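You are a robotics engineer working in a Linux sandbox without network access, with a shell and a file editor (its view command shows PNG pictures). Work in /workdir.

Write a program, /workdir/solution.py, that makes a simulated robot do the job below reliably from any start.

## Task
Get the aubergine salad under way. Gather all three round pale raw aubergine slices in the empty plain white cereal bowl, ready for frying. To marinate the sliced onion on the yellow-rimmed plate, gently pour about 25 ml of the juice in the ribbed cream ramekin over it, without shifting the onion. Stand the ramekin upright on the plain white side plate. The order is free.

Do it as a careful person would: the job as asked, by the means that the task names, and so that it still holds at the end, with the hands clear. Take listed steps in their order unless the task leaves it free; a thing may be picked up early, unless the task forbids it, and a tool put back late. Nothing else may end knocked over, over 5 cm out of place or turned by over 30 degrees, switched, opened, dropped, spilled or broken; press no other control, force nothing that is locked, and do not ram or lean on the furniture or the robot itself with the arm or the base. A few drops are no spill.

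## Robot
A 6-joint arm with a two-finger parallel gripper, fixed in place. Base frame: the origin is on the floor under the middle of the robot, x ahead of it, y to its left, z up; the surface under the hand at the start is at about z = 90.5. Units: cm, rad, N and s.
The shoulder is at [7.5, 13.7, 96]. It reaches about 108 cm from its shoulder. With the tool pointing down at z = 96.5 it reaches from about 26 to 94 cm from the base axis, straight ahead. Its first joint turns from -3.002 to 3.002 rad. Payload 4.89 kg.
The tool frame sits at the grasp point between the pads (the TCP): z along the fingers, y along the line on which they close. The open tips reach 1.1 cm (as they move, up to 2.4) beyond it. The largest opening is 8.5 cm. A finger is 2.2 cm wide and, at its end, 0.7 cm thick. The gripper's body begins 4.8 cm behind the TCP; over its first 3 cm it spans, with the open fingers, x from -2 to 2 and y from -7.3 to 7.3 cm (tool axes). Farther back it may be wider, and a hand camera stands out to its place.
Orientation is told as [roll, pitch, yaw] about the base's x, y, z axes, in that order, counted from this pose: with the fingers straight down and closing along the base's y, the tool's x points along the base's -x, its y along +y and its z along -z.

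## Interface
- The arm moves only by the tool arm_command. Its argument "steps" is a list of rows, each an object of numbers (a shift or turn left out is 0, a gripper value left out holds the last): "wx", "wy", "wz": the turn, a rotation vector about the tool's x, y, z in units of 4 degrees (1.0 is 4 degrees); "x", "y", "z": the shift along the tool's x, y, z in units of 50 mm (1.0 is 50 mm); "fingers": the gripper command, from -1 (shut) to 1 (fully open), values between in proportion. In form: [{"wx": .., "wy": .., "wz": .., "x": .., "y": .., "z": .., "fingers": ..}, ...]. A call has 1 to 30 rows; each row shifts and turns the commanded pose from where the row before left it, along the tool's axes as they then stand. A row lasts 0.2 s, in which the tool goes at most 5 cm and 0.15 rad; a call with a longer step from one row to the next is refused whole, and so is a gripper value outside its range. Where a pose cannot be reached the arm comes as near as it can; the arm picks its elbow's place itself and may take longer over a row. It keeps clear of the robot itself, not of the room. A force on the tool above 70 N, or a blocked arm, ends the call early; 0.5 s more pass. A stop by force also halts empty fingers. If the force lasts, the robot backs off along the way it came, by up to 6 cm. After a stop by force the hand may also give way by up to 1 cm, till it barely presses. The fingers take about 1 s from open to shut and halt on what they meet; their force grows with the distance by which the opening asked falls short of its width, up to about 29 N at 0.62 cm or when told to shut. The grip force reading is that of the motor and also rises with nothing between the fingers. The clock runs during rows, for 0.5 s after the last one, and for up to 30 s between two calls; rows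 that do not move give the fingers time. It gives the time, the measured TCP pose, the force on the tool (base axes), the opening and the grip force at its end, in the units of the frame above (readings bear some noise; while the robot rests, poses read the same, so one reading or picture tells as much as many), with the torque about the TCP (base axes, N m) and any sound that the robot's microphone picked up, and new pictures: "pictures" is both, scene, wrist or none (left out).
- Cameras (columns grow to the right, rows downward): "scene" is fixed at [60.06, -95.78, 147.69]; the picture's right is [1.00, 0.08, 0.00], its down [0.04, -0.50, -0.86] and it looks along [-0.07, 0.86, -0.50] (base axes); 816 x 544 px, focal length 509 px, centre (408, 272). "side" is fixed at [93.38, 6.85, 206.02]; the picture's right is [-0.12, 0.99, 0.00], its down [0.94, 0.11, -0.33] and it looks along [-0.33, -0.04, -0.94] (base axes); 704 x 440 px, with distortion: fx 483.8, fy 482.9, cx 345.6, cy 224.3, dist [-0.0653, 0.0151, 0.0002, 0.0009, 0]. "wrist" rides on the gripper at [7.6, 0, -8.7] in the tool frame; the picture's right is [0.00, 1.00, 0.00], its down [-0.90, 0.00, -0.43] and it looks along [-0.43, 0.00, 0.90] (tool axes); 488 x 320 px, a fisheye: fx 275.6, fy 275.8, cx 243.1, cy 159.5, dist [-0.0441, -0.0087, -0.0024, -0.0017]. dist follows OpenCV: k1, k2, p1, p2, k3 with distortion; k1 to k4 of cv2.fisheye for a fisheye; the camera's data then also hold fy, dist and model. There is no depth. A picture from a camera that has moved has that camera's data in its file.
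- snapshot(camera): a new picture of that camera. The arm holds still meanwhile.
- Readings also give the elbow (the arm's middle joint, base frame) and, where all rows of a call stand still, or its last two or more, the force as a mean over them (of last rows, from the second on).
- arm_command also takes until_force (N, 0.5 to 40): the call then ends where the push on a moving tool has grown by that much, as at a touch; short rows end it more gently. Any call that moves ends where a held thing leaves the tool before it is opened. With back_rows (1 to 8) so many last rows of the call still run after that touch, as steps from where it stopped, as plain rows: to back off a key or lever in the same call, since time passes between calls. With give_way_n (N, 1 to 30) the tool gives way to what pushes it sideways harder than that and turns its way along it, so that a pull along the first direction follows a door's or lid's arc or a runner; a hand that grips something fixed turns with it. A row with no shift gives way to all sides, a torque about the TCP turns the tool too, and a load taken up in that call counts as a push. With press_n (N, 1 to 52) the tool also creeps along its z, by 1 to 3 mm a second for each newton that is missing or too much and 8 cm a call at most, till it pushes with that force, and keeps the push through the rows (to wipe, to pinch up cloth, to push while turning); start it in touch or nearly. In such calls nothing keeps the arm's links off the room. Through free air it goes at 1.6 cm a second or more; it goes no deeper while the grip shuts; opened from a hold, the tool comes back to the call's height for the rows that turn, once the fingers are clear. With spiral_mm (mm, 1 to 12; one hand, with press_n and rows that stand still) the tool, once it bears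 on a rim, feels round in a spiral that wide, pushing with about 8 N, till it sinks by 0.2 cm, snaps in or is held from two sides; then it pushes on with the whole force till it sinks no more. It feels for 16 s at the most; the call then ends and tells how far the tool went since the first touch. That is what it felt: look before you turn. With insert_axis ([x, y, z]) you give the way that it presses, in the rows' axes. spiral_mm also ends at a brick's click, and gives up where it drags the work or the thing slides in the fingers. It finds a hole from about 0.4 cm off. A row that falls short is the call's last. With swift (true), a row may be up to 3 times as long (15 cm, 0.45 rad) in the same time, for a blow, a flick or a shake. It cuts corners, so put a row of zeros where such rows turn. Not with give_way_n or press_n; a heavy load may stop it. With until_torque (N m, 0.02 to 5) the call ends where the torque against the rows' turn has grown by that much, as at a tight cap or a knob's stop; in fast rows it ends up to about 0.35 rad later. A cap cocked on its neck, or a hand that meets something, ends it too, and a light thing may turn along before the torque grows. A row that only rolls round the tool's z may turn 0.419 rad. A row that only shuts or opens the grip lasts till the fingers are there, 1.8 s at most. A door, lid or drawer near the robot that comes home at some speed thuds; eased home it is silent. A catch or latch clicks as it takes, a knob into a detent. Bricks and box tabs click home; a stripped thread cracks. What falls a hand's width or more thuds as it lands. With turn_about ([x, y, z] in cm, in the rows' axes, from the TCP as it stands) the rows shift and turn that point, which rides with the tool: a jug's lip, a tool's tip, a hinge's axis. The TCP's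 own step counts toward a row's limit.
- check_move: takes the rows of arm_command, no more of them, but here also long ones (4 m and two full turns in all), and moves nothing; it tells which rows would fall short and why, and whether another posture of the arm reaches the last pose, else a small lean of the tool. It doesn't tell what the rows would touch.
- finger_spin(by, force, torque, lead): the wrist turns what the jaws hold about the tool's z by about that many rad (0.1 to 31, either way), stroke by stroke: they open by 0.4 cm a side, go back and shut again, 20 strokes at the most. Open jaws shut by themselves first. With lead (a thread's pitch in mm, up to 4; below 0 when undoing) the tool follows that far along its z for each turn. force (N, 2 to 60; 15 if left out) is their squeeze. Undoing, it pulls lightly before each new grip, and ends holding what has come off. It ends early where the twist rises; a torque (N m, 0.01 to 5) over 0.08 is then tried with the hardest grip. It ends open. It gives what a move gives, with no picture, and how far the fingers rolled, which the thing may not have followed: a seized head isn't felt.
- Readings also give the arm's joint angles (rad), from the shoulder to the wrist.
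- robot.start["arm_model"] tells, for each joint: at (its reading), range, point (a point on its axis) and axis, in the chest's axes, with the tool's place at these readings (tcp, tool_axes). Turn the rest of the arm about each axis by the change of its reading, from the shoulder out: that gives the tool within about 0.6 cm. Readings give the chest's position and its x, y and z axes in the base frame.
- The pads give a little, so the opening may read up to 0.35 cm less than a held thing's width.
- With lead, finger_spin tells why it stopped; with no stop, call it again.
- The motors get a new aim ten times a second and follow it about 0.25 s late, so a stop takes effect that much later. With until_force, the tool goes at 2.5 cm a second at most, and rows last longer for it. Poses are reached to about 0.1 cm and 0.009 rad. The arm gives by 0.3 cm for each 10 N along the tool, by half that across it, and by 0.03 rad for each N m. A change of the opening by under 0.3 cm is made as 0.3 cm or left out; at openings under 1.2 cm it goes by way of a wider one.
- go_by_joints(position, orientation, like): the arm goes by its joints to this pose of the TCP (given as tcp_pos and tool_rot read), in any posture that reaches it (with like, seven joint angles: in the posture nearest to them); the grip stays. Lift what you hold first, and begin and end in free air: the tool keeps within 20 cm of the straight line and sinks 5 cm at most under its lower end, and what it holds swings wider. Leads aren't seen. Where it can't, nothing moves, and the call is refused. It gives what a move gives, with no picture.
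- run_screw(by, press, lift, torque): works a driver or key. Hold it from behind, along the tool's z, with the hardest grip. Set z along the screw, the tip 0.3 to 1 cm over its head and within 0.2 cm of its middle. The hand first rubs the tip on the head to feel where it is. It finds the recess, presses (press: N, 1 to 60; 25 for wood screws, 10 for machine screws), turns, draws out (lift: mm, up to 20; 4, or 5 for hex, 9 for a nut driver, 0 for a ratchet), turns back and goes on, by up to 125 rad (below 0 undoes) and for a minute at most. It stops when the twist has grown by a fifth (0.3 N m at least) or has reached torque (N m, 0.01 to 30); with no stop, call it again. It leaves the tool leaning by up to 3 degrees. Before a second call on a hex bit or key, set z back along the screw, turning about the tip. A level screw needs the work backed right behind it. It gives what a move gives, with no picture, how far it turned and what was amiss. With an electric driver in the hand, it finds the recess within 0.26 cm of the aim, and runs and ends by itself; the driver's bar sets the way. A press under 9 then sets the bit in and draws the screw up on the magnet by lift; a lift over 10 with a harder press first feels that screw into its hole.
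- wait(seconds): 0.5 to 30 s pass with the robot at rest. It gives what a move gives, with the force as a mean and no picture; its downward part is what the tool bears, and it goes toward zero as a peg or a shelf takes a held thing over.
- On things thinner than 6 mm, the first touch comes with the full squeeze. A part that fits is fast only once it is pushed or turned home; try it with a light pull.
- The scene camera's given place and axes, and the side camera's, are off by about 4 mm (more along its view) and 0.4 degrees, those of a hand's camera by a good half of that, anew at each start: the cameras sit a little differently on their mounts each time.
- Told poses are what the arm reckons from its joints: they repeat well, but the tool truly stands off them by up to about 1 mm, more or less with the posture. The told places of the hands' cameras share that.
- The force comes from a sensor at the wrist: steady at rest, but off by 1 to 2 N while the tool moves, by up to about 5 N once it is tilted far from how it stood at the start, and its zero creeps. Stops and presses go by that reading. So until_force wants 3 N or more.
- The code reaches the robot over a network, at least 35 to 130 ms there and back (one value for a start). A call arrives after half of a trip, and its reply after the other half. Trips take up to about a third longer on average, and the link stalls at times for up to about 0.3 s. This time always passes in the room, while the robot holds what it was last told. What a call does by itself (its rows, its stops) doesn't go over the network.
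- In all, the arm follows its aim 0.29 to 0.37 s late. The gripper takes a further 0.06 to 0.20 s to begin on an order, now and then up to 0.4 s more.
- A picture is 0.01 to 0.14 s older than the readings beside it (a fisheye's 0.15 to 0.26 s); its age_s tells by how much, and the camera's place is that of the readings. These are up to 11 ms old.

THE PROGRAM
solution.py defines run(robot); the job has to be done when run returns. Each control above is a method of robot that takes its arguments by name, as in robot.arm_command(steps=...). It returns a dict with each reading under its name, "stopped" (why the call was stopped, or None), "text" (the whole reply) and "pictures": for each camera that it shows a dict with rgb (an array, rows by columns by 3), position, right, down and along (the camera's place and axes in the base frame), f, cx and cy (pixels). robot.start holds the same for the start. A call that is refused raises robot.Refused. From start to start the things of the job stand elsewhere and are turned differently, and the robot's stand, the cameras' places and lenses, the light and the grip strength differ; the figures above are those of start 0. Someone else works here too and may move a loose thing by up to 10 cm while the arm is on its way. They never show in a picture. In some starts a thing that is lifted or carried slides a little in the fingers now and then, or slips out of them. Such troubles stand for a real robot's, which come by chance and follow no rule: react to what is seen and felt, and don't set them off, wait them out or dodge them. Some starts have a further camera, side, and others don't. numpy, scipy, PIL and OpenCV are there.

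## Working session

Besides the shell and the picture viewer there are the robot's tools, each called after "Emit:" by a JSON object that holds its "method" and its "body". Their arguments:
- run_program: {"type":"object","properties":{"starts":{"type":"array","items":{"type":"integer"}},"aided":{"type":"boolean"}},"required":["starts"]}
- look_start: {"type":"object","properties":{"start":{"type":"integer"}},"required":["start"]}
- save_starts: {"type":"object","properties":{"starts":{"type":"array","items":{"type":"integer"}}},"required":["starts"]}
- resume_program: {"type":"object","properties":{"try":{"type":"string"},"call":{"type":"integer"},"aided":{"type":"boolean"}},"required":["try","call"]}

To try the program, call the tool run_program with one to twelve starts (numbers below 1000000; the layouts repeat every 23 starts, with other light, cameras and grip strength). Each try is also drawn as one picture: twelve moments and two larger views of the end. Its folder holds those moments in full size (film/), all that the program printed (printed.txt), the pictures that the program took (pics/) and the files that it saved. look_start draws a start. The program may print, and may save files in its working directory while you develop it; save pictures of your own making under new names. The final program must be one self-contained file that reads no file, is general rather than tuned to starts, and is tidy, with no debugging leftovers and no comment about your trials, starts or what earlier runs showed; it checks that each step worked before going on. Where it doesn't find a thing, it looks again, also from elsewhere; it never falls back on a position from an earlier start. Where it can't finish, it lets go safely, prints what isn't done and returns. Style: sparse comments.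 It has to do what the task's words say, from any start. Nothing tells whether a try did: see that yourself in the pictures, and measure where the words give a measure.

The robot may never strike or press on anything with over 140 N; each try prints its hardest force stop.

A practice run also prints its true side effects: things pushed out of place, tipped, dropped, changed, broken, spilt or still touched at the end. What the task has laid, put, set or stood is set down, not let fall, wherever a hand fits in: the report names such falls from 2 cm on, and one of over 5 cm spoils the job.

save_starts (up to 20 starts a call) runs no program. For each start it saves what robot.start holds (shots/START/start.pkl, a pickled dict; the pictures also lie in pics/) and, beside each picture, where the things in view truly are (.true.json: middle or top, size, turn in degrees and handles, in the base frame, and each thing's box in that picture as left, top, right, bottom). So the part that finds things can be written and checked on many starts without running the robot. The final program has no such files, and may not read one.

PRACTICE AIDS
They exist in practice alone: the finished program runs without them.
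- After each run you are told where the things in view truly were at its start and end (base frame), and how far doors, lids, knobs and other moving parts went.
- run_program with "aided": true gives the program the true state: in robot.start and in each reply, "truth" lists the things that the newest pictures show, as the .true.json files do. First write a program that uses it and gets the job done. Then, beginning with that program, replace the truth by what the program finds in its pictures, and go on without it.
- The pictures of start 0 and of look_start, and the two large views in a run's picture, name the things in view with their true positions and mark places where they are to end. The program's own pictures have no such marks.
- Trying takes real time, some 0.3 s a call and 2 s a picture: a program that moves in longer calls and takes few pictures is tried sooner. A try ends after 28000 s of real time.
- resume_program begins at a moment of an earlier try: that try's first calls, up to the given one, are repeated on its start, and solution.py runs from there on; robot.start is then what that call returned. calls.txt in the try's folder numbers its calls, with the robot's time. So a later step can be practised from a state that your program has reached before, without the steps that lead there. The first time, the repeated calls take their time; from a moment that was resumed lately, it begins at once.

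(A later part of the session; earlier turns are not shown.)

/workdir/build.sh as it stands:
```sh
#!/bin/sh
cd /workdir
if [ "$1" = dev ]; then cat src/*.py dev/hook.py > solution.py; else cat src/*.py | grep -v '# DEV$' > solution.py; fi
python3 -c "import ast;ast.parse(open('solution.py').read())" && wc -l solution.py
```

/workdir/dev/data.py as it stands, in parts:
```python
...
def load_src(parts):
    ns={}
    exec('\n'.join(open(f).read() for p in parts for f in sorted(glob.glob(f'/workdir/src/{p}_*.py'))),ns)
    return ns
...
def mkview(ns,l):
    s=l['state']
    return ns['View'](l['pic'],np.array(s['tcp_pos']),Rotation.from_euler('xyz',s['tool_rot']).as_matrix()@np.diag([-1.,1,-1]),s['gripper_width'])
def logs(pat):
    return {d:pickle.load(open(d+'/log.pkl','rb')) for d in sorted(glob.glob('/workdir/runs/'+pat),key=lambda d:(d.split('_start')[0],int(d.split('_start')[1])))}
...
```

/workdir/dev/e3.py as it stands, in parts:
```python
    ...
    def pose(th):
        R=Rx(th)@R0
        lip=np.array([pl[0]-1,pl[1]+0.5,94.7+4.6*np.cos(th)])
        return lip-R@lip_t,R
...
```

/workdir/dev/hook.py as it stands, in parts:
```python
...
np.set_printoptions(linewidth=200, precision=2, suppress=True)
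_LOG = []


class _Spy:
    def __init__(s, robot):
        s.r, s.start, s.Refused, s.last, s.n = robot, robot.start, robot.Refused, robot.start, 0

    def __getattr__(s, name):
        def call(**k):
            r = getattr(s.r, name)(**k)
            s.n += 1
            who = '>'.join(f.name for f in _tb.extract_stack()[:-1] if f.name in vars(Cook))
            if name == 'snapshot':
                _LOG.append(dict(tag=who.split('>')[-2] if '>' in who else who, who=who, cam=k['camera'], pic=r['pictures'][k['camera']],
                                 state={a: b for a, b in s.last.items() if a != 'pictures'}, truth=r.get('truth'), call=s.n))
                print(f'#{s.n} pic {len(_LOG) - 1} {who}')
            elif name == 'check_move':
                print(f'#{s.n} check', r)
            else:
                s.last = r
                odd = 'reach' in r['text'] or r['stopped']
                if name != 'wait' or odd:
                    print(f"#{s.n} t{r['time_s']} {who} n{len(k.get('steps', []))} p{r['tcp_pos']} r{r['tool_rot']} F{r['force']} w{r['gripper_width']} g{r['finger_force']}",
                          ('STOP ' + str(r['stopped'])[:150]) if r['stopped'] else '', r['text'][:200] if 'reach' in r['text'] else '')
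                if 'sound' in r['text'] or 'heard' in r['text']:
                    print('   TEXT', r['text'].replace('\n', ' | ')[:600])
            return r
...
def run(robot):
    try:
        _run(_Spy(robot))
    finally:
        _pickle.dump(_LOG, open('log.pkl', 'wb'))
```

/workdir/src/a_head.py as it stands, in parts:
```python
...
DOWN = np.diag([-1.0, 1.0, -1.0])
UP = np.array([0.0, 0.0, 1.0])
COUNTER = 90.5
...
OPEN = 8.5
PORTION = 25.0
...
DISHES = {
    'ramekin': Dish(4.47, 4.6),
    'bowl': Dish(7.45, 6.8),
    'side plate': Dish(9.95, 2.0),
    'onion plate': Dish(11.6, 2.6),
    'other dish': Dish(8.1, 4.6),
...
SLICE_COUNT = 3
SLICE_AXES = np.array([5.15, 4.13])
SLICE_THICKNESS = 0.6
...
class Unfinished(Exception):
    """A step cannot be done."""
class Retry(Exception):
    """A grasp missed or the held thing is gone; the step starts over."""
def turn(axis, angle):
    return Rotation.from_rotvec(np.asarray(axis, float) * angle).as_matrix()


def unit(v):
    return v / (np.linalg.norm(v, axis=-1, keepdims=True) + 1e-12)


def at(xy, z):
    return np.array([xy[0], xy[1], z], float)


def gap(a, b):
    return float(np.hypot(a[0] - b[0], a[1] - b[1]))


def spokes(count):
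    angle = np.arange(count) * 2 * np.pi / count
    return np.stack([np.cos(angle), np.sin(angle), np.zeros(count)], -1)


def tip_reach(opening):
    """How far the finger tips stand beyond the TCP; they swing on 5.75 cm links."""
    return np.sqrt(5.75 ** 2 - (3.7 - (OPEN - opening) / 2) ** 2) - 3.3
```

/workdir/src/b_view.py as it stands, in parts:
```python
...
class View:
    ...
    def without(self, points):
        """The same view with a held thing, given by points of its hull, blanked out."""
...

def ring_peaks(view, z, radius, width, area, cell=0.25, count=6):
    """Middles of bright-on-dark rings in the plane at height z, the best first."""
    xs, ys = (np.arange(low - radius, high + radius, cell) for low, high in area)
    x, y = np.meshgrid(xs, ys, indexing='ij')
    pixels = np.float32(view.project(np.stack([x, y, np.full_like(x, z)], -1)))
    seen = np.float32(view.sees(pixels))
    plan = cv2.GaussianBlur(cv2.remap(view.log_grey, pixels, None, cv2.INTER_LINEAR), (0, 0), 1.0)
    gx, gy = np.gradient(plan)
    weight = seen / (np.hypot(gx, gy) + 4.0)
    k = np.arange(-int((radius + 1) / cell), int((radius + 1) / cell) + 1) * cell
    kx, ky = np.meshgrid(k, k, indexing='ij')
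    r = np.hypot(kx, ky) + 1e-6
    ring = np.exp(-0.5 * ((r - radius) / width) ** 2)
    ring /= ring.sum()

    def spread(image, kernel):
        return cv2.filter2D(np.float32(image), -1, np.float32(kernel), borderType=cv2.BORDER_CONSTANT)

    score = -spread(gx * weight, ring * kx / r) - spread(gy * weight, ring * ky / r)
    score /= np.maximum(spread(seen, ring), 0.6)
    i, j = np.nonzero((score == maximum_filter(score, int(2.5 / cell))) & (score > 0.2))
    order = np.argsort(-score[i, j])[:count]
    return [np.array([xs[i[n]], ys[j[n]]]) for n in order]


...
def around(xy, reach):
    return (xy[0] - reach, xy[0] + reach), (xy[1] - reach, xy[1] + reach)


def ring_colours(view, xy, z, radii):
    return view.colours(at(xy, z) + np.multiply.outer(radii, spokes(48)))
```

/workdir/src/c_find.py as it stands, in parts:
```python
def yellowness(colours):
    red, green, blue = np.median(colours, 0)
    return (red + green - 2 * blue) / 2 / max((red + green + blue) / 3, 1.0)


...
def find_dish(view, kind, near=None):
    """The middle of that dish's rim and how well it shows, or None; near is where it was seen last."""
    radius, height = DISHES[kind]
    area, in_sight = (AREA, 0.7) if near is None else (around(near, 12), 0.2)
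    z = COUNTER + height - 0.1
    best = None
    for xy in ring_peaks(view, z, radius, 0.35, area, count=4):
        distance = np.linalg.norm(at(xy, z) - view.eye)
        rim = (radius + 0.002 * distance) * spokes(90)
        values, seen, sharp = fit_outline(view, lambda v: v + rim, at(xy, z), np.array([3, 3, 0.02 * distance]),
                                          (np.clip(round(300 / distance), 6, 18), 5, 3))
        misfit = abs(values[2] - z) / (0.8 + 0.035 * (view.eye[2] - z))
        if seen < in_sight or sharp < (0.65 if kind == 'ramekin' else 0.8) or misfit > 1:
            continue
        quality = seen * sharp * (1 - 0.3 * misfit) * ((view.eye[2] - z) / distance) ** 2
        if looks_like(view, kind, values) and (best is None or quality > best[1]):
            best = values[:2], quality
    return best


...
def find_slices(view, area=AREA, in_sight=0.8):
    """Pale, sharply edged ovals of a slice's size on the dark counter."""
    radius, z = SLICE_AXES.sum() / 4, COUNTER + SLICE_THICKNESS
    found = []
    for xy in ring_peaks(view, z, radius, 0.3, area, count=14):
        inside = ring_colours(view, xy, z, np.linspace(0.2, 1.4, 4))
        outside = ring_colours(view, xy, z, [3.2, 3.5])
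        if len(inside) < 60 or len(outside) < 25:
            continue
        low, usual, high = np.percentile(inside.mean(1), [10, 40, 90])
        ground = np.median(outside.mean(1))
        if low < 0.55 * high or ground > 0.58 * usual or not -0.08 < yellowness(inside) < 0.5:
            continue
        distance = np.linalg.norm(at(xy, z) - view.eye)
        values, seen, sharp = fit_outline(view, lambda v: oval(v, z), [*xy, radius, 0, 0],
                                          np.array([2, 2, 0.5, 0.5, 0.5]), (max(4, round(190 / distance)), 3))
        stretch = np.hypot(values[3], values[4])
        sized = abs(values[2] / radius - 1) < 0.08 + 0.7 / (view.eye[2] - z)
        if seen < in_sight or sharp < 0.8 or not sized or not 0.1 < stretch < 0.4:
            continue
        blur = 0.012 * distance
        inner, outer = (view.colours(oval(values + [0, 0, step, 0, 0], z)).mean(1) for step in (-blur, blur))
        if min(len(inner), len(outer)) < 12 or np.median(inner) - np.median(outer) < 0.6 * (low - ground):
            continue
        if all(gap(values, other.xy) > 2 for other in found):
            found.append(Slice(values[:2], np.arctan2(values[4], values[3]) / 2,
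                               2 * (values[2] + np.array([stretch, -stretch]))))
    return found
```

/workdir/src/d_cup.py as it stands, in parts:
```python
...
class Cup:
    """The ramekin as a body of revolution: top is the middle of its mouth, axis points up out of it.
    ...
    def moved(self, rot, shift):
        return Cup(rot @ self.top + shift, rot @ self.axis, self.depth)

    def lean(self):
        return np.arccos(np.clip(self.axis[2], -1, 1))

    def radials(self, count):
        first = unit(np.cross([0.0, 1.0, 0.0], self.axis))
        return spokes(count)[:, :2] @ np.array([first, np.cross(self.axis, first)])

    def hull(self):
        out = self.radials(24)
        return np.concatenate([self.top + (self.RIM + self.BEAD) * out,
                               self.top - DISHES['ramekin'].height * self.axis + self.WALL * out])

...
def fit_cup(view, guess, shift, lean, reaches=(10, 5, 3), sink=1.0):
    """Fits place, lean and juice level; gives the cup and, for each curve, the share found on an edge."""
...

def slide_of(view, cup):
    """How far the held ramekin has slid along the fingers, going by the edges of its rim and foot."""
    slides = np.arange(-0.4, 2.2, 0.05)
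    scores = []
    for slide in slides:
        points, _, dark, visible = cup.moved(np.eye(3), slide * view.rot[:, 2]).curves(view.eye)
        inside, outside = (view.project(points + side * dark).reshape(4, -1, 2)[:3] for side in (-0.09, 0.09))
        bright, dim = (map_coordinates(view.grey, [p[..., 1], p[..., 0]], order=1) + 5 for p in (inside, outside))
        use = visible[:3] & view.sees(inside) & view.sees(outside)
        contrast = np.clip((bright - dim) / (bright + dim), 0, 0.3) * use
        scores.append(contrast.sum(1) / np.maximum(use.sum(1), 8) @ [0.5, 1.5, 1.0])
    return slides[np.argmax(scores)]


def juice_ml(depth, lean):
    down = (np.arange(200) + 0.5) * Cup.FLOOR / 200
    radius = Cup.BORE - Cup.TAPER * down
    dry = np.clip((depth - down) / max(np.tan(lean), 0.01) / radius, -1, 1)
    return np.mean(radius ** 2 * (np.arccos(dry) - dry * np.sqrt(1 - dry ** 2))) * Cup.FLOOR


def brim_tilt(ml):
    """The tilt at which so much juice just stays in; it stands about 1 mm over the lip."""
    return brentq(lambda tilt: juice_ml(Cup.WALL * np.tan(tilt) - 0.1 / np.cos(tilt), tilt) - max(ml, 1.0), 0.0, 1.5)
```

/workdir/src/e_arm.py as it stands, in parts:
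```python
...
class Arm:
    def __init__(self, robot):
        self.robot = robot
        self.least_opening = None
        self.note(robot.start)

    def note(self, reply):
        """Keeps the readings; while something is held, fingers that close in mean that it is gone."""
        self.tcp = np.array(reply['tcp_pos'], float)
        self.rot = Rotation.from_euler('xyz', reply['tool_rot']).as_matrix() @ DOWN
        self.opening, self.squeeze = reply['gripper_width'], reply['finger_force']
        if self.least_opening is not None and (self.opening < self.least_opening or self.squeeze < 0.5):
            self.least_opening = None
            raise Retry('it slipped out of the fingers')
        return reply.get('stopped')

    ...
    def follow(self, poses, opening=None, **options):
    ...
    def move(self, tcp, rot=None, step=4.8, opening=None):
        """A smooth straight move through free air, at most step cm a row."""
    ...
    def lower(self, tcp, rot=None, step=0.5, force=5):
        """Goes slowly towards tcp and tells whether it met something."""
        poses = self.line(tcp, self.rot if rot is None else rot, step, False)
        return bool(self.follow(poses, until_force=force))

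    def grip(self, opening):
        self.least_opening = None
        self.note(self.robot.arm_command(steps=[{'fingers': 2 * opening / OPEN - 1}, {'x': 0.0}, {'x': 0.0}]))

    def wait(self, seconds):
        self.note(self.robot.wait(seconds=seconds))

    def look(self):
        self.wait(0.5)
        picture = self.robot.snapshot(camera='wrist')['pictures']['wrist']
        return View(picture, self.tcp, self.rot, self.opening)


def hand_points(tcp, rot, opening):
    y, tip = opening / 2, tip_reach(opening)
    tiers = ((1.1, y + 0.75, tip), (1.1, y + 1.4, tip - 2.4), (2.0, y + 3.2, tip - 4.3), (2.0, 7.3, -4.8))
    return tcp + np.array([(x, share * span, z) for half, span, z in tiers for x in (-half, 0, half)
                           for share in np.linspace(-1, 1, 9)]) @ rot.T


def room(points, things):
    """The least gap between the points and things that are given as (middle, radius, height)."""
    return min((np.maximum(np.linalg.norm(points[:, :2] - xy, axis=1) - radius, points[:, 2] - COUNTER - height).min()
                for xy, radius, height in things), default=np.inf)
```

```bash
cd /workdir; python3 - <<'E'
s=open('src/b_view.py').read()
s=s.replace('''def ring_peaks(view, z, radius, width, area, cell=0.25, count=6):
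    """Middles of bright-on-dark rings in the plane at height z, the best first."""
''','''def ring_peaks(view, z, radius, area, count, sign=1):
    """Middles of bright discs (dark ones with sign -1) in the plane at height z, the best first."""
    cell, width = 0.25, 0.33
''')
s=s.replace("weight = seen / (np.hypot","weight = sign * seen / (np.hypot")
open('src/b_view.py','w').write(s)
s=open('src/c_find.py').read()
s=s.replace("ring_peaks(view, z, radius, 0.35, area, count=4)","ring_peaks(view, z, radius, area, 4)").replace("ring_peaks(view, z, radius, 0.3, area, count=14)","ring_peaks(view, z, radius, area, 14)")
open('src/c_find.py','w').write(s)
s=open('src/d_cup.py').read()
s=s.replace('''

def slide_of(''','''

def find_cup(view, near):
    """The upright ramekin in a close view, or None; on a white plate it shows by its dark juice."""
    radius, height = DISHES['ramekin']
    rim, area = COUNTER + height + 0.2, around(near, 12)
    for xy in ring_peaks(view, rim, radius, area, 2) + ring_peaks(view, rim - 2, 3.7, area, 2, -1) + [near]:
        cup, (outer, _, _, shore) = fit_cup(view, Cup(at(xy, rim), depth=2.6), 0.7, 0.04, (14, 7, 4, 3))
        if min(outer, shore) > 0.6 and abs(cup.top[2] - rim) < 1.3 and cup.lean() < 0.15 and 0.6 < cup.depth < 3.9:
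            return cup
    return None


def slide_of(''')
s=s.replace("about 1 mm over the lip","about half a mm over the lip").replace("- 0.1 / np.cos(tilt)","- 0.05 / np.cos(tilt)")
s=s.replace('''    def radials(self, count):''','''    def tilt(self):
        return np.arctan2(-self.axis[1], self.axis[2])

    def radials(self, count):''')
open('src/d_cup.py','w').write(s)
s=open('src/e_arm.py').read()
s=s.replace("        self.least_opening = None\n        self.note(robot.start)","        self.least_opening = None\n        self.eye_error = 0.0\n        self.note(robot.start)")
s=s.replace("self.rot, self.opening)\n","self.rot, self.opening, self.eye_error)\n").replace("self.squeeze < 0.5","self.squeeze < 0.8")
open('src/e_arm.py','w').write(s)
s=open('dev/hook.py').read()
s=s.replace("_LOG = []\n","""_LOG = []
_TRACE = []
_print = print


def print(*a):
    line = ' '.join(str(x) for x in a)
    _TRACE.append(line)
    if not line.startswith(('#', '  ')):
        _print(line)
""")
s=s.replace("        _pickle.dump(_LOG, open('log.pkl', 'wb'))","        _pickle.dump(_LOG, open('log.pkl', 'wb'))\n        open('trace.txt', 'w').write('\\n'.join(_TRACE) + '\\n')")
s=s.replace("tag=who.split('>')[-2] if '>' in who else who","tag=who.replace('>look', '').split('>')[-1]")
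s=s.replace("if f.name in vars(Cook))","if f.name in vars(Cook) and f.name not in ('with_ramekin', 'gather_slices'))")
open('dev/hook.py','w').write(s)
E
cat > src/f_job.py <<'E'


# ---------------------------------------------------------------- the job

LOOKOUTS = [(54, -25, 127), (54, 8, 127), (54, 40, 127)]
MORE_LOOKOUTS = [(45, 52, 118), (42, 22, 116), (42, -5, 116), (45, -40, 118), (68, -18, 118), (72, 6, 118),
                 (66, 32, 118)]
OVER_DISHES = COUNTER + DISHES['bowl'].height + 1.3
CUP_HEIGHT = DISHES['ramekin'].height
PLATE_FLOOR, BOWL_FLOOR = COUNTER + 0.5, COUNTER + 0.7
PINCH_OPENING = 2.4


class Cook:
    def __init__(self, robot):
        self.arm = Arm(robot)
        self.dishes, self.slices, self.misses = {}, [], []
        self.held = self.home = None
        self.gathered = self.lost_over_bowl = 0
        self.cup = self.first_hold = None
        self.poured_ml = self.tilt_error = 0.0
        self.ml_before_pour = None

    # ------------------------------------------------------------ getting about

    def look(self):
        """A view without the held thing in it."""
        view = self.arm.look()
        if self.held == 'ramekin':
            self.follow_slide(view)
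            return view.without(self.held_cup().hull())
        if self.held == 'slice':
            return view.without(view.tcp + view.rot[:, 2] * (tip_reach(self.arm.opening) - 0.5) + 2.8 * spokes(16))
        return view

    def travel(self, tcp, rot, opening=None):
        """Up, across above the tallest dish, and down."""
        arm = self.arm
        hang, step = {None: (4.0, 4.8), 'slice': (2.4, 3.0), 'ramekin': (5.3, 2.4)}[self.held]
        if gap(tcp, arm.tcp) > 2.5:
            height = OVER_DISHES + hang
            if arm.tcp[2] < height - 0.5:
                arm.move(at(arm.tcp, height), step=step / 2)
            if tcp[2] < height - 0.5:
                arm.move(at(tcp, height), rot, step, opening)
        arm.move(tcp, rot, step / 2 if gap(tcp, arm.tcp) < 2.5 else step, opening)

    def survey(self, enough, near=None, at_least=1):
        """Looks over the counter, first round about near, until enough() holds."""
        spots = LOOKOUTS[::-1 if self.arm.tcp[1] > LOOKOUTS[1][1] else 1] + MORE_LOOKOUTS
        if near is not None:
            spots.insert(0, at(unit(near) * np.clip(np.hypot(*near) - 3, 40, 78), 115))
        quality, sightings = {}, []
        for count, spot in enumerate(spots, 1):
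            if self.held == 'ramekin':
                self.travel(np.array(spot, float), self.cup_pose(UP, 0.0)[1])
            else:
                self.travel(np.array(spot, float), turn([0, 1, 0], 0.15) @ DOWN, None if self.held else OPEN)
            view = self.look()
            for kind in DISHES:
                found = find_dish(view, kind)
                if found and found[1] > quality.get(kind, 0):
                    self.dishes[kind], quality[kind] = found
            sightings += [(gap(seen.xy, view.eye), seen) for seen in find_slices(view)]
            self.slices = []
            for _, seen in sorted(sightings, key=lambda sighting: sighting[0]):
                in_dish = any(gap(seen.xy, xy) < DISHES[kind].radius - 1 for kind, xy in self.dishes.items())
                if not in_dish and all(gap(seen.xy, other.xy) > 3.5 for other in self.slices):
                    self.slices.append(seen)
            print('  survey', self.dishes, [s.xy for s in self.slices])  # DEV
            if count >= at_least and enough():
                return True
        return False

    def spot(self, view, kind):
        """Takes that dish's place from a close view; tells how far it is from where it was believed to be."""
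        before = self.dishes[kind]
        if kind == 'ramekin':
            cup = find_cup(view, before)
            found = cup and [cup.top[:2]]
        else:
            found = find_dish(view, kind, before)
        print('  spot', kind, before, found)  # DEV
        if not found:
            return np.inf
        self.dishes[kind] = found[0]
        return gap(found[0], before)

    def place_of(self, kind, lost=False):
        near = self.dishes.pop(kind) if lost else None
        if kind not in self.dishes and not self.survey(lambda: kind in self.dishes, near):
            raise Unfinished(f'the {kind} is nowhere to be seen')
        return self.dishes[kind]

    def hover(self, kind, pose, opening=None):
        """Goes to pose(middle of that dish) and follows the dish until a look from there agrees."""
        off = 0.0
        for _ in range(6):
            self.travel(*pose(self.place_of(kind, lost=off == np.inf)), opening)
            view = self.look()
            off = self.spot(view, kind)
            if off < 1.2:
                return view
        raise Unfinished(f'the {kind} cannot be made out from close by')

    def roomy_yaw(self, place, opening, liked, aim):
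        """The turn of the hand, near the liked one, that leaves the fingers room beside the things round aim."""
        things = [(xy, *DISHES[kind]) for kind, xy in self.dishes.items()]
        things += [(other.xy, SLICE_AXES[0] / 2, SLICE_THICKNESS) for other in self.slices]
        things = [thing for thing in things if gap(thing[0], aim) > 3]
        yaws = np.r_[np.clip(np.arctan(np.tan(liked)), -1.55, 1.55), np.linspace(-1.55, 1.55, 37)]
        gaps = np.array([room(hand_points(place(yaw), turn(UP, yaw) @ DOWN, opening), things) for yaw in yaws])
        best = np.argmax(np.minimum(gaps, 1.4) - 0.6 * abs(np.sin(yaws - liked)) - 0.01 * abs(yaws))
        if gaps[best] < 0.2:
            raise Retry('there is no room for the fingers')
        return yaws[best]

    def back_off(self):
        """Rises with empty fingers, opened no wider than is needed to leave what lies between them."""
        arm = self.arm
        self.held = self.cup = arm.least_opening = None
        if arm.tcp[2] < OVER_DISHES + 3:
            arm.grip(np.clip(arm.opening + 0.5, PINCH_OPENING, OPEN))
            arm.move(at(arm.tcp, OVER_DISHES + 5), step=2.0)

    # ------------------------------------------------------------ slices

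    def misses_at(self, seen):
        return sum(gap(seen.xy, xy) < 2 for xy in self.misses)

    def all_slices_known(self):
        return self.gathered + sum(self.misses_at(seen) < 2 for seen in self.slices) >= SLICE_COUNT

    def slice_grip(self, target):
        """Across the slice's narrow side if there is room, and turned another way after a miss."""
        liked = target.yaw + (0.0, 0.0, 0.4, -0.4, 1.57)[self.misses_at(target) % 5]
        yaw = self.roomy_yaw(lambda _: at(target.xy, COUNTER + 2.2), 6.0, liked, target.xy)
        width = np.hypot(*(SLICE_AXES * [np.sin(yaw - target.yaw), np.cos(yaw - target.yaw)]))
        return turn(UP, yaw) @ DOWN, width

    def refind(self, view, target, reach):
        found = find_slices(view, around(target.xy, reach), in_sight=0.6)
        if not found:
            raise Retry('it is not where it was')
        return min(found, key=lambda seen: gap(seen.xy, target.xy))

    def take_slice(self, target):
        arm = self.arm
        for _ in range(4):
            rot, width = self.slice_grip(target)
            self.travel(at(target.xy, OVER_DISHES + 5), rot, width + 1.5)
            view, before = self.look(), target
            target = self.refind(view, target, 12)
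            if gap(target.xy, before.xy) < 1.5:
                break
        self.slices = [other for other in self.slices if gap(other.xy, target.xy) > 3]
        for kind in [kind for kind, xy in self.dishes.items() if gap(xy, target.xy) < DISHES[kind].radius + 12]:
            self.spot(view, kind)
        rot, width = self.slice_grip(target)
        arm.move(at(target.xy, OVER_DISHES + 2.5), rot, 3.0, width + 1.5)
        if arm.lower(at(target.xy, COUNTER + tip_reach(width + 1.5) + 1.4), rot):
            raise Retry('something is in the way of the fingers')
        target = self.refind(self.look(), target, 3)
        if gap(target.xy, arm.tcp) > 1.0:
            raise Retry('it is not between the fingers')
        arm.move(at(target.xy, arm.tcp[2]), rot, 0.5)
        if arm.lower(at(target.xy, COUNTER + tip_reach(width) + 0.1), rot, 0.15, 4):
            raise Retry('the fingers met something')
        for asked in (width - 0.4, width - 0.7):
            arm.grip(asked)
            if arm.squeeze > 1.8:
                break
        else:
            raise Retry('the fingers closed on nothing')
        self.held, self.home, arm.least_opening = 'slice', arm.tcp, asked - 0.2
        arm.move(arm.tcp + 2 * UP, step=0.6)

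    def lay_slice(self):
        arm = self.arm
        rot, lowest = arm.rot, BOWL_FLOOR + tip_reach(arm.opening)
        for _ in range(4):
            self.hover('bowl', lambda xy: (at(xy, OVER_DISHES + 2.6), rot))
            middle = self.dishes['bowl']
            arm.move(at(middle, arm.tcp[2]), rot, 1.0)
            if not arm.lower(at(middle, lowest + SLICE_THICKNESS * self.gathered + 0.9), rot, force=4):
                arm.lower(at(middle, lowest - 0.3), rot, 0.08, 3)
            if arm.tcp[2] < lowest + 3:
                break
            arm.move(at(arm.tcp, OVER_DISHES + 2.6), step=1.0)
        else:
            raise Unfinished('the way into the bowl is blocked')
        arm.move(arm.tcp + 0.15 * UP)
        arm.grip(arm.opening + 0.9)
        self.held, laid = None, arm.tcp - tip_reach(arm.opening) * UP
        arm.move(at(laid, OVER_DISHES + 5), step=2.0)
        view = self.look()
        bowl = self.place_of('bowl', lost=self.spot(view, 'bowl') == np.inf)
        flesh = yellowness(ring_colours(view, laid, laid[2] + 0.4, [0.4, 0.8, 1.2]))
        china = yellowness(ring_colours(view, laid, COUNTER + 4.5, [5.0, 5.5]))
        print('  laid', laid, bowl, flesh, china)  # DEV
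        if gap(laid, bowl) > 4 or flesh < china + 0.03:
            self.lost_over_bowl += 1
            raise Retry('it does not show in the bowl')

    def gather_slices(self):
        for _ in range(5 * SLICE_COUNT):
            if self.gathered >= SLICE_COUNT:
                return
            if not self.slices:
                self.survey(self.all_slices_known)
            if not self.slices:
                break
            order = [(self.misses_at(seen), gap(seen.xy, self.arm.tcp)) for seen in self.slices]
            target = self.slices.pop(order.index(min(order)))
            try:
                self.take_slice(target)
                self.lay_slice()
                self.gathered += 1
            except Retry as why:
                print(f'A slice: {why}; looking again.')
                self.misses.append(target.xy)
                if self.held and 'bowl' in self.dishes and gap(self.arm.tcp, self.dishes['bowl']) < 12:
                    self.lost_over_bowl += 1
                self.back_off()
                self.survey(self.all_slices_known, self.arm.tcp[:2])
        if self.slices or self.gathered + self.lost_over_bowl < SLICE_COUNT:
            raise Unfinished(f'only {self.gathered} of them were laid in')
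        print('A slice was lost over the bowl, and none is left on the counter.')

    # ------------------------------------------------------------ ramekin

    def held_cup(self):
        return self.cup.moved(self.arm.rot, self.arm.tcp)

    def keep_in_hand(self, cup):
        self.cup = cup.moved(self.arm.rot.T, -self.arm.rot.T @ self.arm.tcp)

    def hold(self):
        """How much of the ramekin's wall is between the fingers."""
        return tip_reach(self.arm.opening) - self.cup.top[2] - Cup.WALL * self.cup.axis[1]

    def follow_slide(self, view):
        slide = slide_of(view, self.held_cup())
        print('  slide', round(slide, 2), 'hold', round(self.hold(), 2))  # DEV
        if slide > 0.33:
            self.cup.top[2] += slide

    def cup_pose(self, top, tilt):
        """The tool's pose that has the held ramekin's mouth at top and tips it away from the fingers."""
        axis = DOWN @ self.cup.axis
        rot = turn([1, 0, 0], tilt) @ turn(unit(np.cross(axis, UP)), np.arccos(np.clip(axis[2], -1, 1))) @ DOWN
        return top - rot @ self.cup.top, rot

    def take_ramekin(self):
        """Pinches the ramekin's wall, with the finger tips above the juice."""
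        arm = self.arm

        def over_wall(xy, z):
            def place(yaw, height=COUNTER + CUP_HEIGHT):
                return at(xy, height) + turn(UP, yaw)[:, 1] * Cup.WALL

            yaw = self.roomy_yaw(place, PINCH_OPENING, 0.0, xy)
            return place(yaw, z), turn(UP, yaw) @ DOWN

        self.hover('ramekin', lambda xy: over_wall(xy, OVER_DISHES + 4), PINCH_OPENING)
        xy = self.dishes['ramekin']
        on_plate = gap(xy, self.dishes.get('side plate', (0, 0))) < 6
        rim = (PLATE_FLOOR if on_plate else COUNTER) + CUP_HEIGHT
        above, rot = over_wall(xy, rim + tip_reach(PINCH_OPENING) + 0.8)
        arm.move(at(above, OVER_DISHES + 2.5), rot, 2.0)
        if arm.lower(above, rot):
            raise Retry('something is in the way of the fingers')
        cup = find_cup(self.look(), xy)
        if cup is None:
            raise Retry('it is not where it was')
        print('  standing', cup.top, np.degrees(cup.axis)[:2], round(cup.depth, 3))  # DEV
        self.dishes['ramekin'] = cup.top[:2]
        wall = cup.top + rot[:, 1] * Cup.WALL
        if gap(wall, arm.tcp) > 1.2:
            raise Retry('it is not under the fingers')
        # The rim's known height tells how far the camera is off along the fingers.
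        arm.eye_error = np.clip(arm.eye_error + cup.top[2] - rim, -0.9, 0.9)
        arm.move(at(wall, arm.tcp[2]), rot, 0.5)
        if arm.lower(at(wall, rim - np.clip(cup.depth - 0.35, 1.3, 2.5) + tip_reach(0.6)), rot, 0.3, 4):
            raise Retry('the fingers met something')
        arm.grip(0.0)
        if not 0.25 < arm.opening < 1.0:
            raise Retry('the fingers did not close on the wall')
        self.keep_in_hand(Cup(at(cup.top, rim), UP, cup.depth))
        self.cup.top[1] = -Cup.WALL
        self.held, self.home, arm.least_opening = 'ramekin', self.held_cup().top, 0.2
        self.first_hold = self.hold()
        del self.dishes['ramekin']
        arm.move(arm.tcp + 1.8 * UP, step=0.4)

    def set_down(self, floor):
        """Lowers the ramekin, level, till it stands on a floor at that height, and lets go; False if blocked."""
        arm = self.arm
        top = at(self.held_cup().top, floor + CUP_HEIGHT)
        if self.held_cup().top[2] > top[2] + 1.4:
            arm.lower(*self.cup_pose(top + 1.2 * UP, 0.0), 0.3, 4)
        for _ in range(3):
            if not arm.lower(*self.cup_pose(top - 1.0 * UP, 0.0), 0.09, 3.5):
                raise Unfinished('nothing bears the ramekin there')
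            self.look()
            print('  touch', self.held_cup().top[2] - top[2])  # DEV
            if self.held_cup().top[2] < top[2] + 0.45:
                break
        else:
            arm.move(arm.tcp + 2 * UP, step=0.5)
            return False
        self.dishes['ramekin'] = self.held_cup().top[:2]
        arm.grip(PINCH_OPENING)
        self.held = self.cup = None
        arm.move(at(arm.tcp, OVER_DISHES + 4), step=1.0)
        return True

    def with_ramekin(self, step):
        for _ in range(8):
            try:
                if self.held != 'ramekin':
                    self.take_ramekin()
                return step()
            except Retry as why:
                print(f'The ramekin: {why}; looking again.')
                if self.held == 'ramekin':
                    self.dishes['ramekin'] = self.held_cup().top[:2]
                self.back_off()
        raise Unfinished('the ramekin cannot be kept hold of')

    def measure_juice(self):
        """The juice in the held ramekin, read against the dark counter where it was picked up."""
        for height in (1.8, 3.0, 5.0):
            self.travel(*self.cup_pose(self.home + height * UP, 0.0))
            self.arm.wait(0.8)
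            view = self.arm.look()
            self.follow_slide(view)
            known = self.held_cup()
            fits = [fit_cup(view, Cup(known.top, known.axis, known.depth + more), 0.5, 0.1) for more in (0.0, 0.5)]
            cup, hits = max(fits, key=lambda fit: fit[1].sum())
            print('  measure', view.rot.T @ (cup.top - view.tcp), np.degrees(view.rot.T @ cup.axis)[:2], round(cup.depth, 3), hits, juice_ml(cup.depth, cup.lean()))  # DEV
            if hits.min() > 0.5:
                self.keep_in_hand(cup)
                return juice_ml(cup.depth, cup.lean())
        raise Unfinished("the juice's level cannot be read")

    def pour_pose(self, plate, tilt):
        """The lip stays over the onion and comes down as far as the ramekin's foot allows."""
        lip = at(plate, COUNTER + 4.4 + CUP_HEIGHT * np.cos(tilt)) + [-1.0, 0.5, 0.0]
        return self.cup_pose(lip + Cup.RIM * turn([1, 0, 0], tilt)[:, 1], tilt)

    def tip(self, plate, tilt, degrees_a_row):
        now = self.held_cup().tilt()
        rows = 1 + int(abs(np.degrees(tilt - now)) / degrees_a_row)
        stopped = self.arm.follow([self.pour_pose(plate, t) for t in np.linspace(now, tilt, rows + 1)[1:]])
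        if stopped:
            raise Unfinished(stopped)

    def pour(self, left_ml, amount):
        """Tips briskly to short of where the juice runs, then slowly on; gives the tilt, or None if it broke off."""
        begin, end = (brim_tilt(ml) + self.tilt_error for ml in (left_ml, left_ml - amount))
        self.hover('onion plate', lambda xy: self.pour_pose(xy, 0.0))
        plate, reached = self.dishes['onion plate'], None
        for tilt, pace in ((begin - 0.06, 2.0), ((begin + end) / 2 - 0.01, 0.4), (end, 0.4)):
            if self.hold() < 1.05 or gap(self.dishes['onion plate'], plate) > 2:
                break
            self.ml_before_pour = left_ml
            self.tip(plate, tilt, pace)
            self.spot(self.look(), 'onion plate')
        else:
            self.arm.wait(6.0)
            reached = self.held_cup().tilt()
        self.tip(plate, 0.0, 2.0)
        return reached

    def pour_portion(self):
        """Pours a little short, reads the level, and tops up with the tilt corrected by what came out."""
        tilt = None
        for _ in range(10):
            left = self.measure_juice()
            if self.ml_before_pour is not None:
                self.poured_ml += self.ml_before_pour - left
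                self.ml_before_pour = None
            if tilt is not None:
                self.tilt_error += np.clip(tilt - brim_tilt(left) - self.tilt_error, -0.08, 0.08)
                print('  poured', self.poured_ml, 'tilt', np.degrees(tilt), 'error', np.degrees(self.tilt_error))  # DEV
                tilt = None
            if self.hold() < self.first_hold - 0.45 and self.set_down(COUNTER):
                print('The ramekin slid in the fingers; taking it anew.')
                self.take_ramekin()
            elif self.poured_ml < PORTION - 2.5:
                tilt = self.pour(left, PORTION - self.poured_ml - (1.5 if self.poured_ml < 10 else 0.5))
            else:
                break
        if abs(self.poured_ml - PORTION) > 0.25 * PORTION:
            raise Unfinished(f'{self.poured_ml:.0f} ml were poured')

    def stand_on_plate(self):
        for _ in range(4):
            self.hover('side plate', lambda xy: self.cup_pose(at(xy, COUNTER + CUP_HEIGHT + 4.0), 0.0))
            plate = self.dishes['side plate']
            self.arm.lower(*self.cup_pose(at(plate, PLATE_FLOOR + CUP_HEIGHT + 1.3), 0.0), 0.3, 4)
            if self.spot(self.look(), 'side plate') < 1.5 and self.set_down(PLATE_FLOOR):
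                break
        else:
            raise Unfinished('the way down to the plate is blocked')
        view = self.look()
        cup = find_cup(view, self.dishes['ramekin'])
        if cup is None:
            raise Unfinished('it is not seen to stand upright there')
        self.spot(view.without(cup.hull()), 'side plate')
        print('  placed', cup.top, np.degrees(cup.lean()), self.dishes['side plate'])  # DEV
        if gap(cup.top, self.dishes['side plate']) > 3:
            raise Retry('it is off the middle of the plate')

    def let_go(self):
        """Puts back whatever is held and rises."""
        arm = self.arm
        try:
            if self.held == 'ramekin':
                top = self.held_cup().top
                arm.move(*self.cup_pose(at(top, max(top[2], OVER_DISHES + CUP_HEIGHT)), 0.0), 1.0)
                self.travel(*self.cup_pose(self.home + 2 * UP, 0.0))
                if not self.set_down(self.home[2] - CUP_HEIGHT):
                    arm.lower(arm.tcp - 4 * UP, step=0.1, force=3.5)
            elif self.held == 'slice':
                self.travel(self.home + 2 * UP, arm.rot)
                arm.lower(self.home, step=0.2)
        except (Retry, Unfinished, arm.robot.Refused) as why:
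            print(f'Putting it back failed: {why}.')
        self.back_off()


def run(robot):
    cook = Cook(robot)
    needed = {'ramekin', 'bowl', 'side plate', 'onion plate'}
    steps = [
        ('the counter is not looked over',
         lambda: cook.survey(lambda: needed <= set(cook.dishes) and cook.all_slices_known(), at_least=len(LOOKOUTS))),
        ('the slices are not all in the bowl', cook.gather_slices),
        ('the onion has not had its juice', lambda: cook.with_ramekin(cook.pour_portion)),
        ('the ramekin is not on the side plate', lambda: cook.with_ramekin(cook.stand_on_plate)),
        ('the hand is not drawn back', lambda: cook.travel(np.array(LOOKOUTS[0], float), DOWN, OPEN)),
    ]
    for lack, step in steps:
        try:
            step()
        except (Unfinished, robot.Refused) as why:
            print(f'Not done: {lack} ({why}).')
            cook.let_go()
    print(f'{cook.gathered} slices laid in the bowl, {cook.poured_ml:.1f} ml of juice poured.')
E
./build.sh dev; cd dev; cat > t16.py <<'E'
from data import *
import time
np.set_printoptions(linewidth=200,precision=2,suppress=True)
ns=load_src('abcd'); globals().update({k:v for k,v in ns.items() if k[0]!='_'})
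for pat in sys.argv[1:]:
  for d,L in logs(pat).items():
    o=[]
    for i,l in enumerate(L):
        t=[np.array(t['centre']) for t in l['truth'] if t['name']=='ramekin']
        if l['state']['gripper_width']<1 or not t or gap(t[0],l['state']['tcp_pos'])>16 or l['state']['tcp_pos'][2]>110: continue
        v=mkview(ns,l); t0=time.time(); c=find_cup(v,t[0][:2]+[2,3])
        o.append(f"{i}:{gap(t[0],v.tcp):.0f}:"+('NONE' if c is None else f"{gap(c.top,t[0]):.2f},{c.top[2]-t[0][2]-2.3:.2f},{c.depth:.2f}")+f"({time.time()-t0:.1f})")
    print(d[-8:],' '.join(o))
E
python3 t16.py '006_*' '007_*'
```

```text
998 solution.py
6_start1 6:0:0.16,0.06,2.39(0.1) 7:4:0.18,0.08,2.37(0.1)
6_start2 6:0:0.28,-0.21,2.43(0.1) 7:4:0.28,-0.09,2.44(0.1)
6_start3 6:0:0.22,0.44,2.36(0.1) 7:4:0.24,0.40,2.34(0.1)
6_start4 5:12:0.44,-0.41,2.26(0.1) 6:0:0.31,-0.42,2.31(0.1) 7:4:0.29,-0.45,2.31(0.1)
6_start5 6:0:0.33,-0.04,2.33(0.1) 7:4:0.29,-0.12,2.35(0.1)
6_start6 6:0:0.37,0.08,2.30(0.1) 7:4:0.37,0.08,2.28(0.1)
6_start7 6:0:0.24,0.14,2.38(0.1) 7:4:0.27,0.16,2.39(0.1)
6_start8 6:0:0.09,0.42,2.31(0.1) 7:4:0.06,0.53,2.32(0.1)
6_start9 6:0:0.27,0.30,2.27(0.1) 7:4:0.29,0.37,2.28(0.1)
_start10 6:0:0.25,-0.14,2.54(0.1) 7:4:0.14,-0.05,2.55(0.1)
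_start11 6:0:0.21,-0.49,2.55(0.1) 7:4:0.39,-0.51,2.52(0.1)
_start12 6:0:0.26,0.35,2.30(0.1) 7:4:0.27,0.37,2.28(0.1) 8:14:0.45,0.55,2.18(0.1)
7_start0 7:13:0.08,0.17,2.39(0.1) 8:12:NONE(0.5) 11:12:0.04,0.13,2.48(0.1) 12:12:NONE(0.7) 14:12:0.05,0.15,2.48(0.1) 15:12:NONE(0.8) 17:12:0.04,0.11,2.49(0.1) 18:12:NONE(0.8) 20:12:0.05,0.14,2.49(0.1) 21:12:NONE(1.2) 23:12:0.04,0.13,2.49(0.1) 24:12:NONE(1.2) 26:12:0.06,0.13,2.48(0.1) 27:12:NONE(1.2) 29:12:0.06,0.11,2.47(0.1) 30:12:NONE(0.7) 32:12:0.05,0.10,2.48(0.1) 33:12:NONE(0.7) 35:12:0.02,0.13,2.48(0.1) 36:12:NONE(0.7) 38:12:0.03,0.13,2.48(0.1) 39:12:NONE(0.8) 41:4:0.06,0.06,2.41(0.1) 42:4:0.01,0.07,2.41(0.1) 56:4:0.05,-0.09,2.91(0.3)
7_start1 11:12:0.23,0.15,2.44(0.1) 12:12:NONE(0.7) 14:12:0.25,0.11,2.39(0.1) 15:12:NONE(0.7) 17:12:0.20,0.14,2.40(0.1) 18:12:NONE(1.1) 21:4:0.17,-0.03,2.36(0.1) 22:4:0.13,0.03,2.42(0.1) 23:4:0.14,0.09,2.35(0.1) 32:4:0.06,-0.18,2.72(0.5)
7_start2 15:4:0.27,-0.12,2.42(0.1) 16:4:0.26,-0.09,2.45(0.1) 30:4:0.38,-0.23,2.91(0.6)
7_start3 3:14:0.25,0.45,2.34(0.1) 4:14:NONE(1.1) 26:4:0.24,0.42,2.34(0.1) 27:4:0.26,0.42,2.33(0.1) 36:4:0.32,0.30,2.77(0.4)
7_start5 3:15:0.17,-0.27,2.30(0.1) 4:15:NONE(0.5) 15:10:0.23,-0.20,2.30(0.1) 16:10:NONE(0.7) 19:5:0.29,-0.11,2.32(0.1) 20:4:0.32,-0.05,2.35(0.1) 34:4:0.32,-0.19,2.75(0.4)
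7_start8 26:4:0.06,0.53,2.32(0.1) 27:4:0.05,0.53,2.32(0.1) 51:4:0.04,0.33,2.79(0.4)
```

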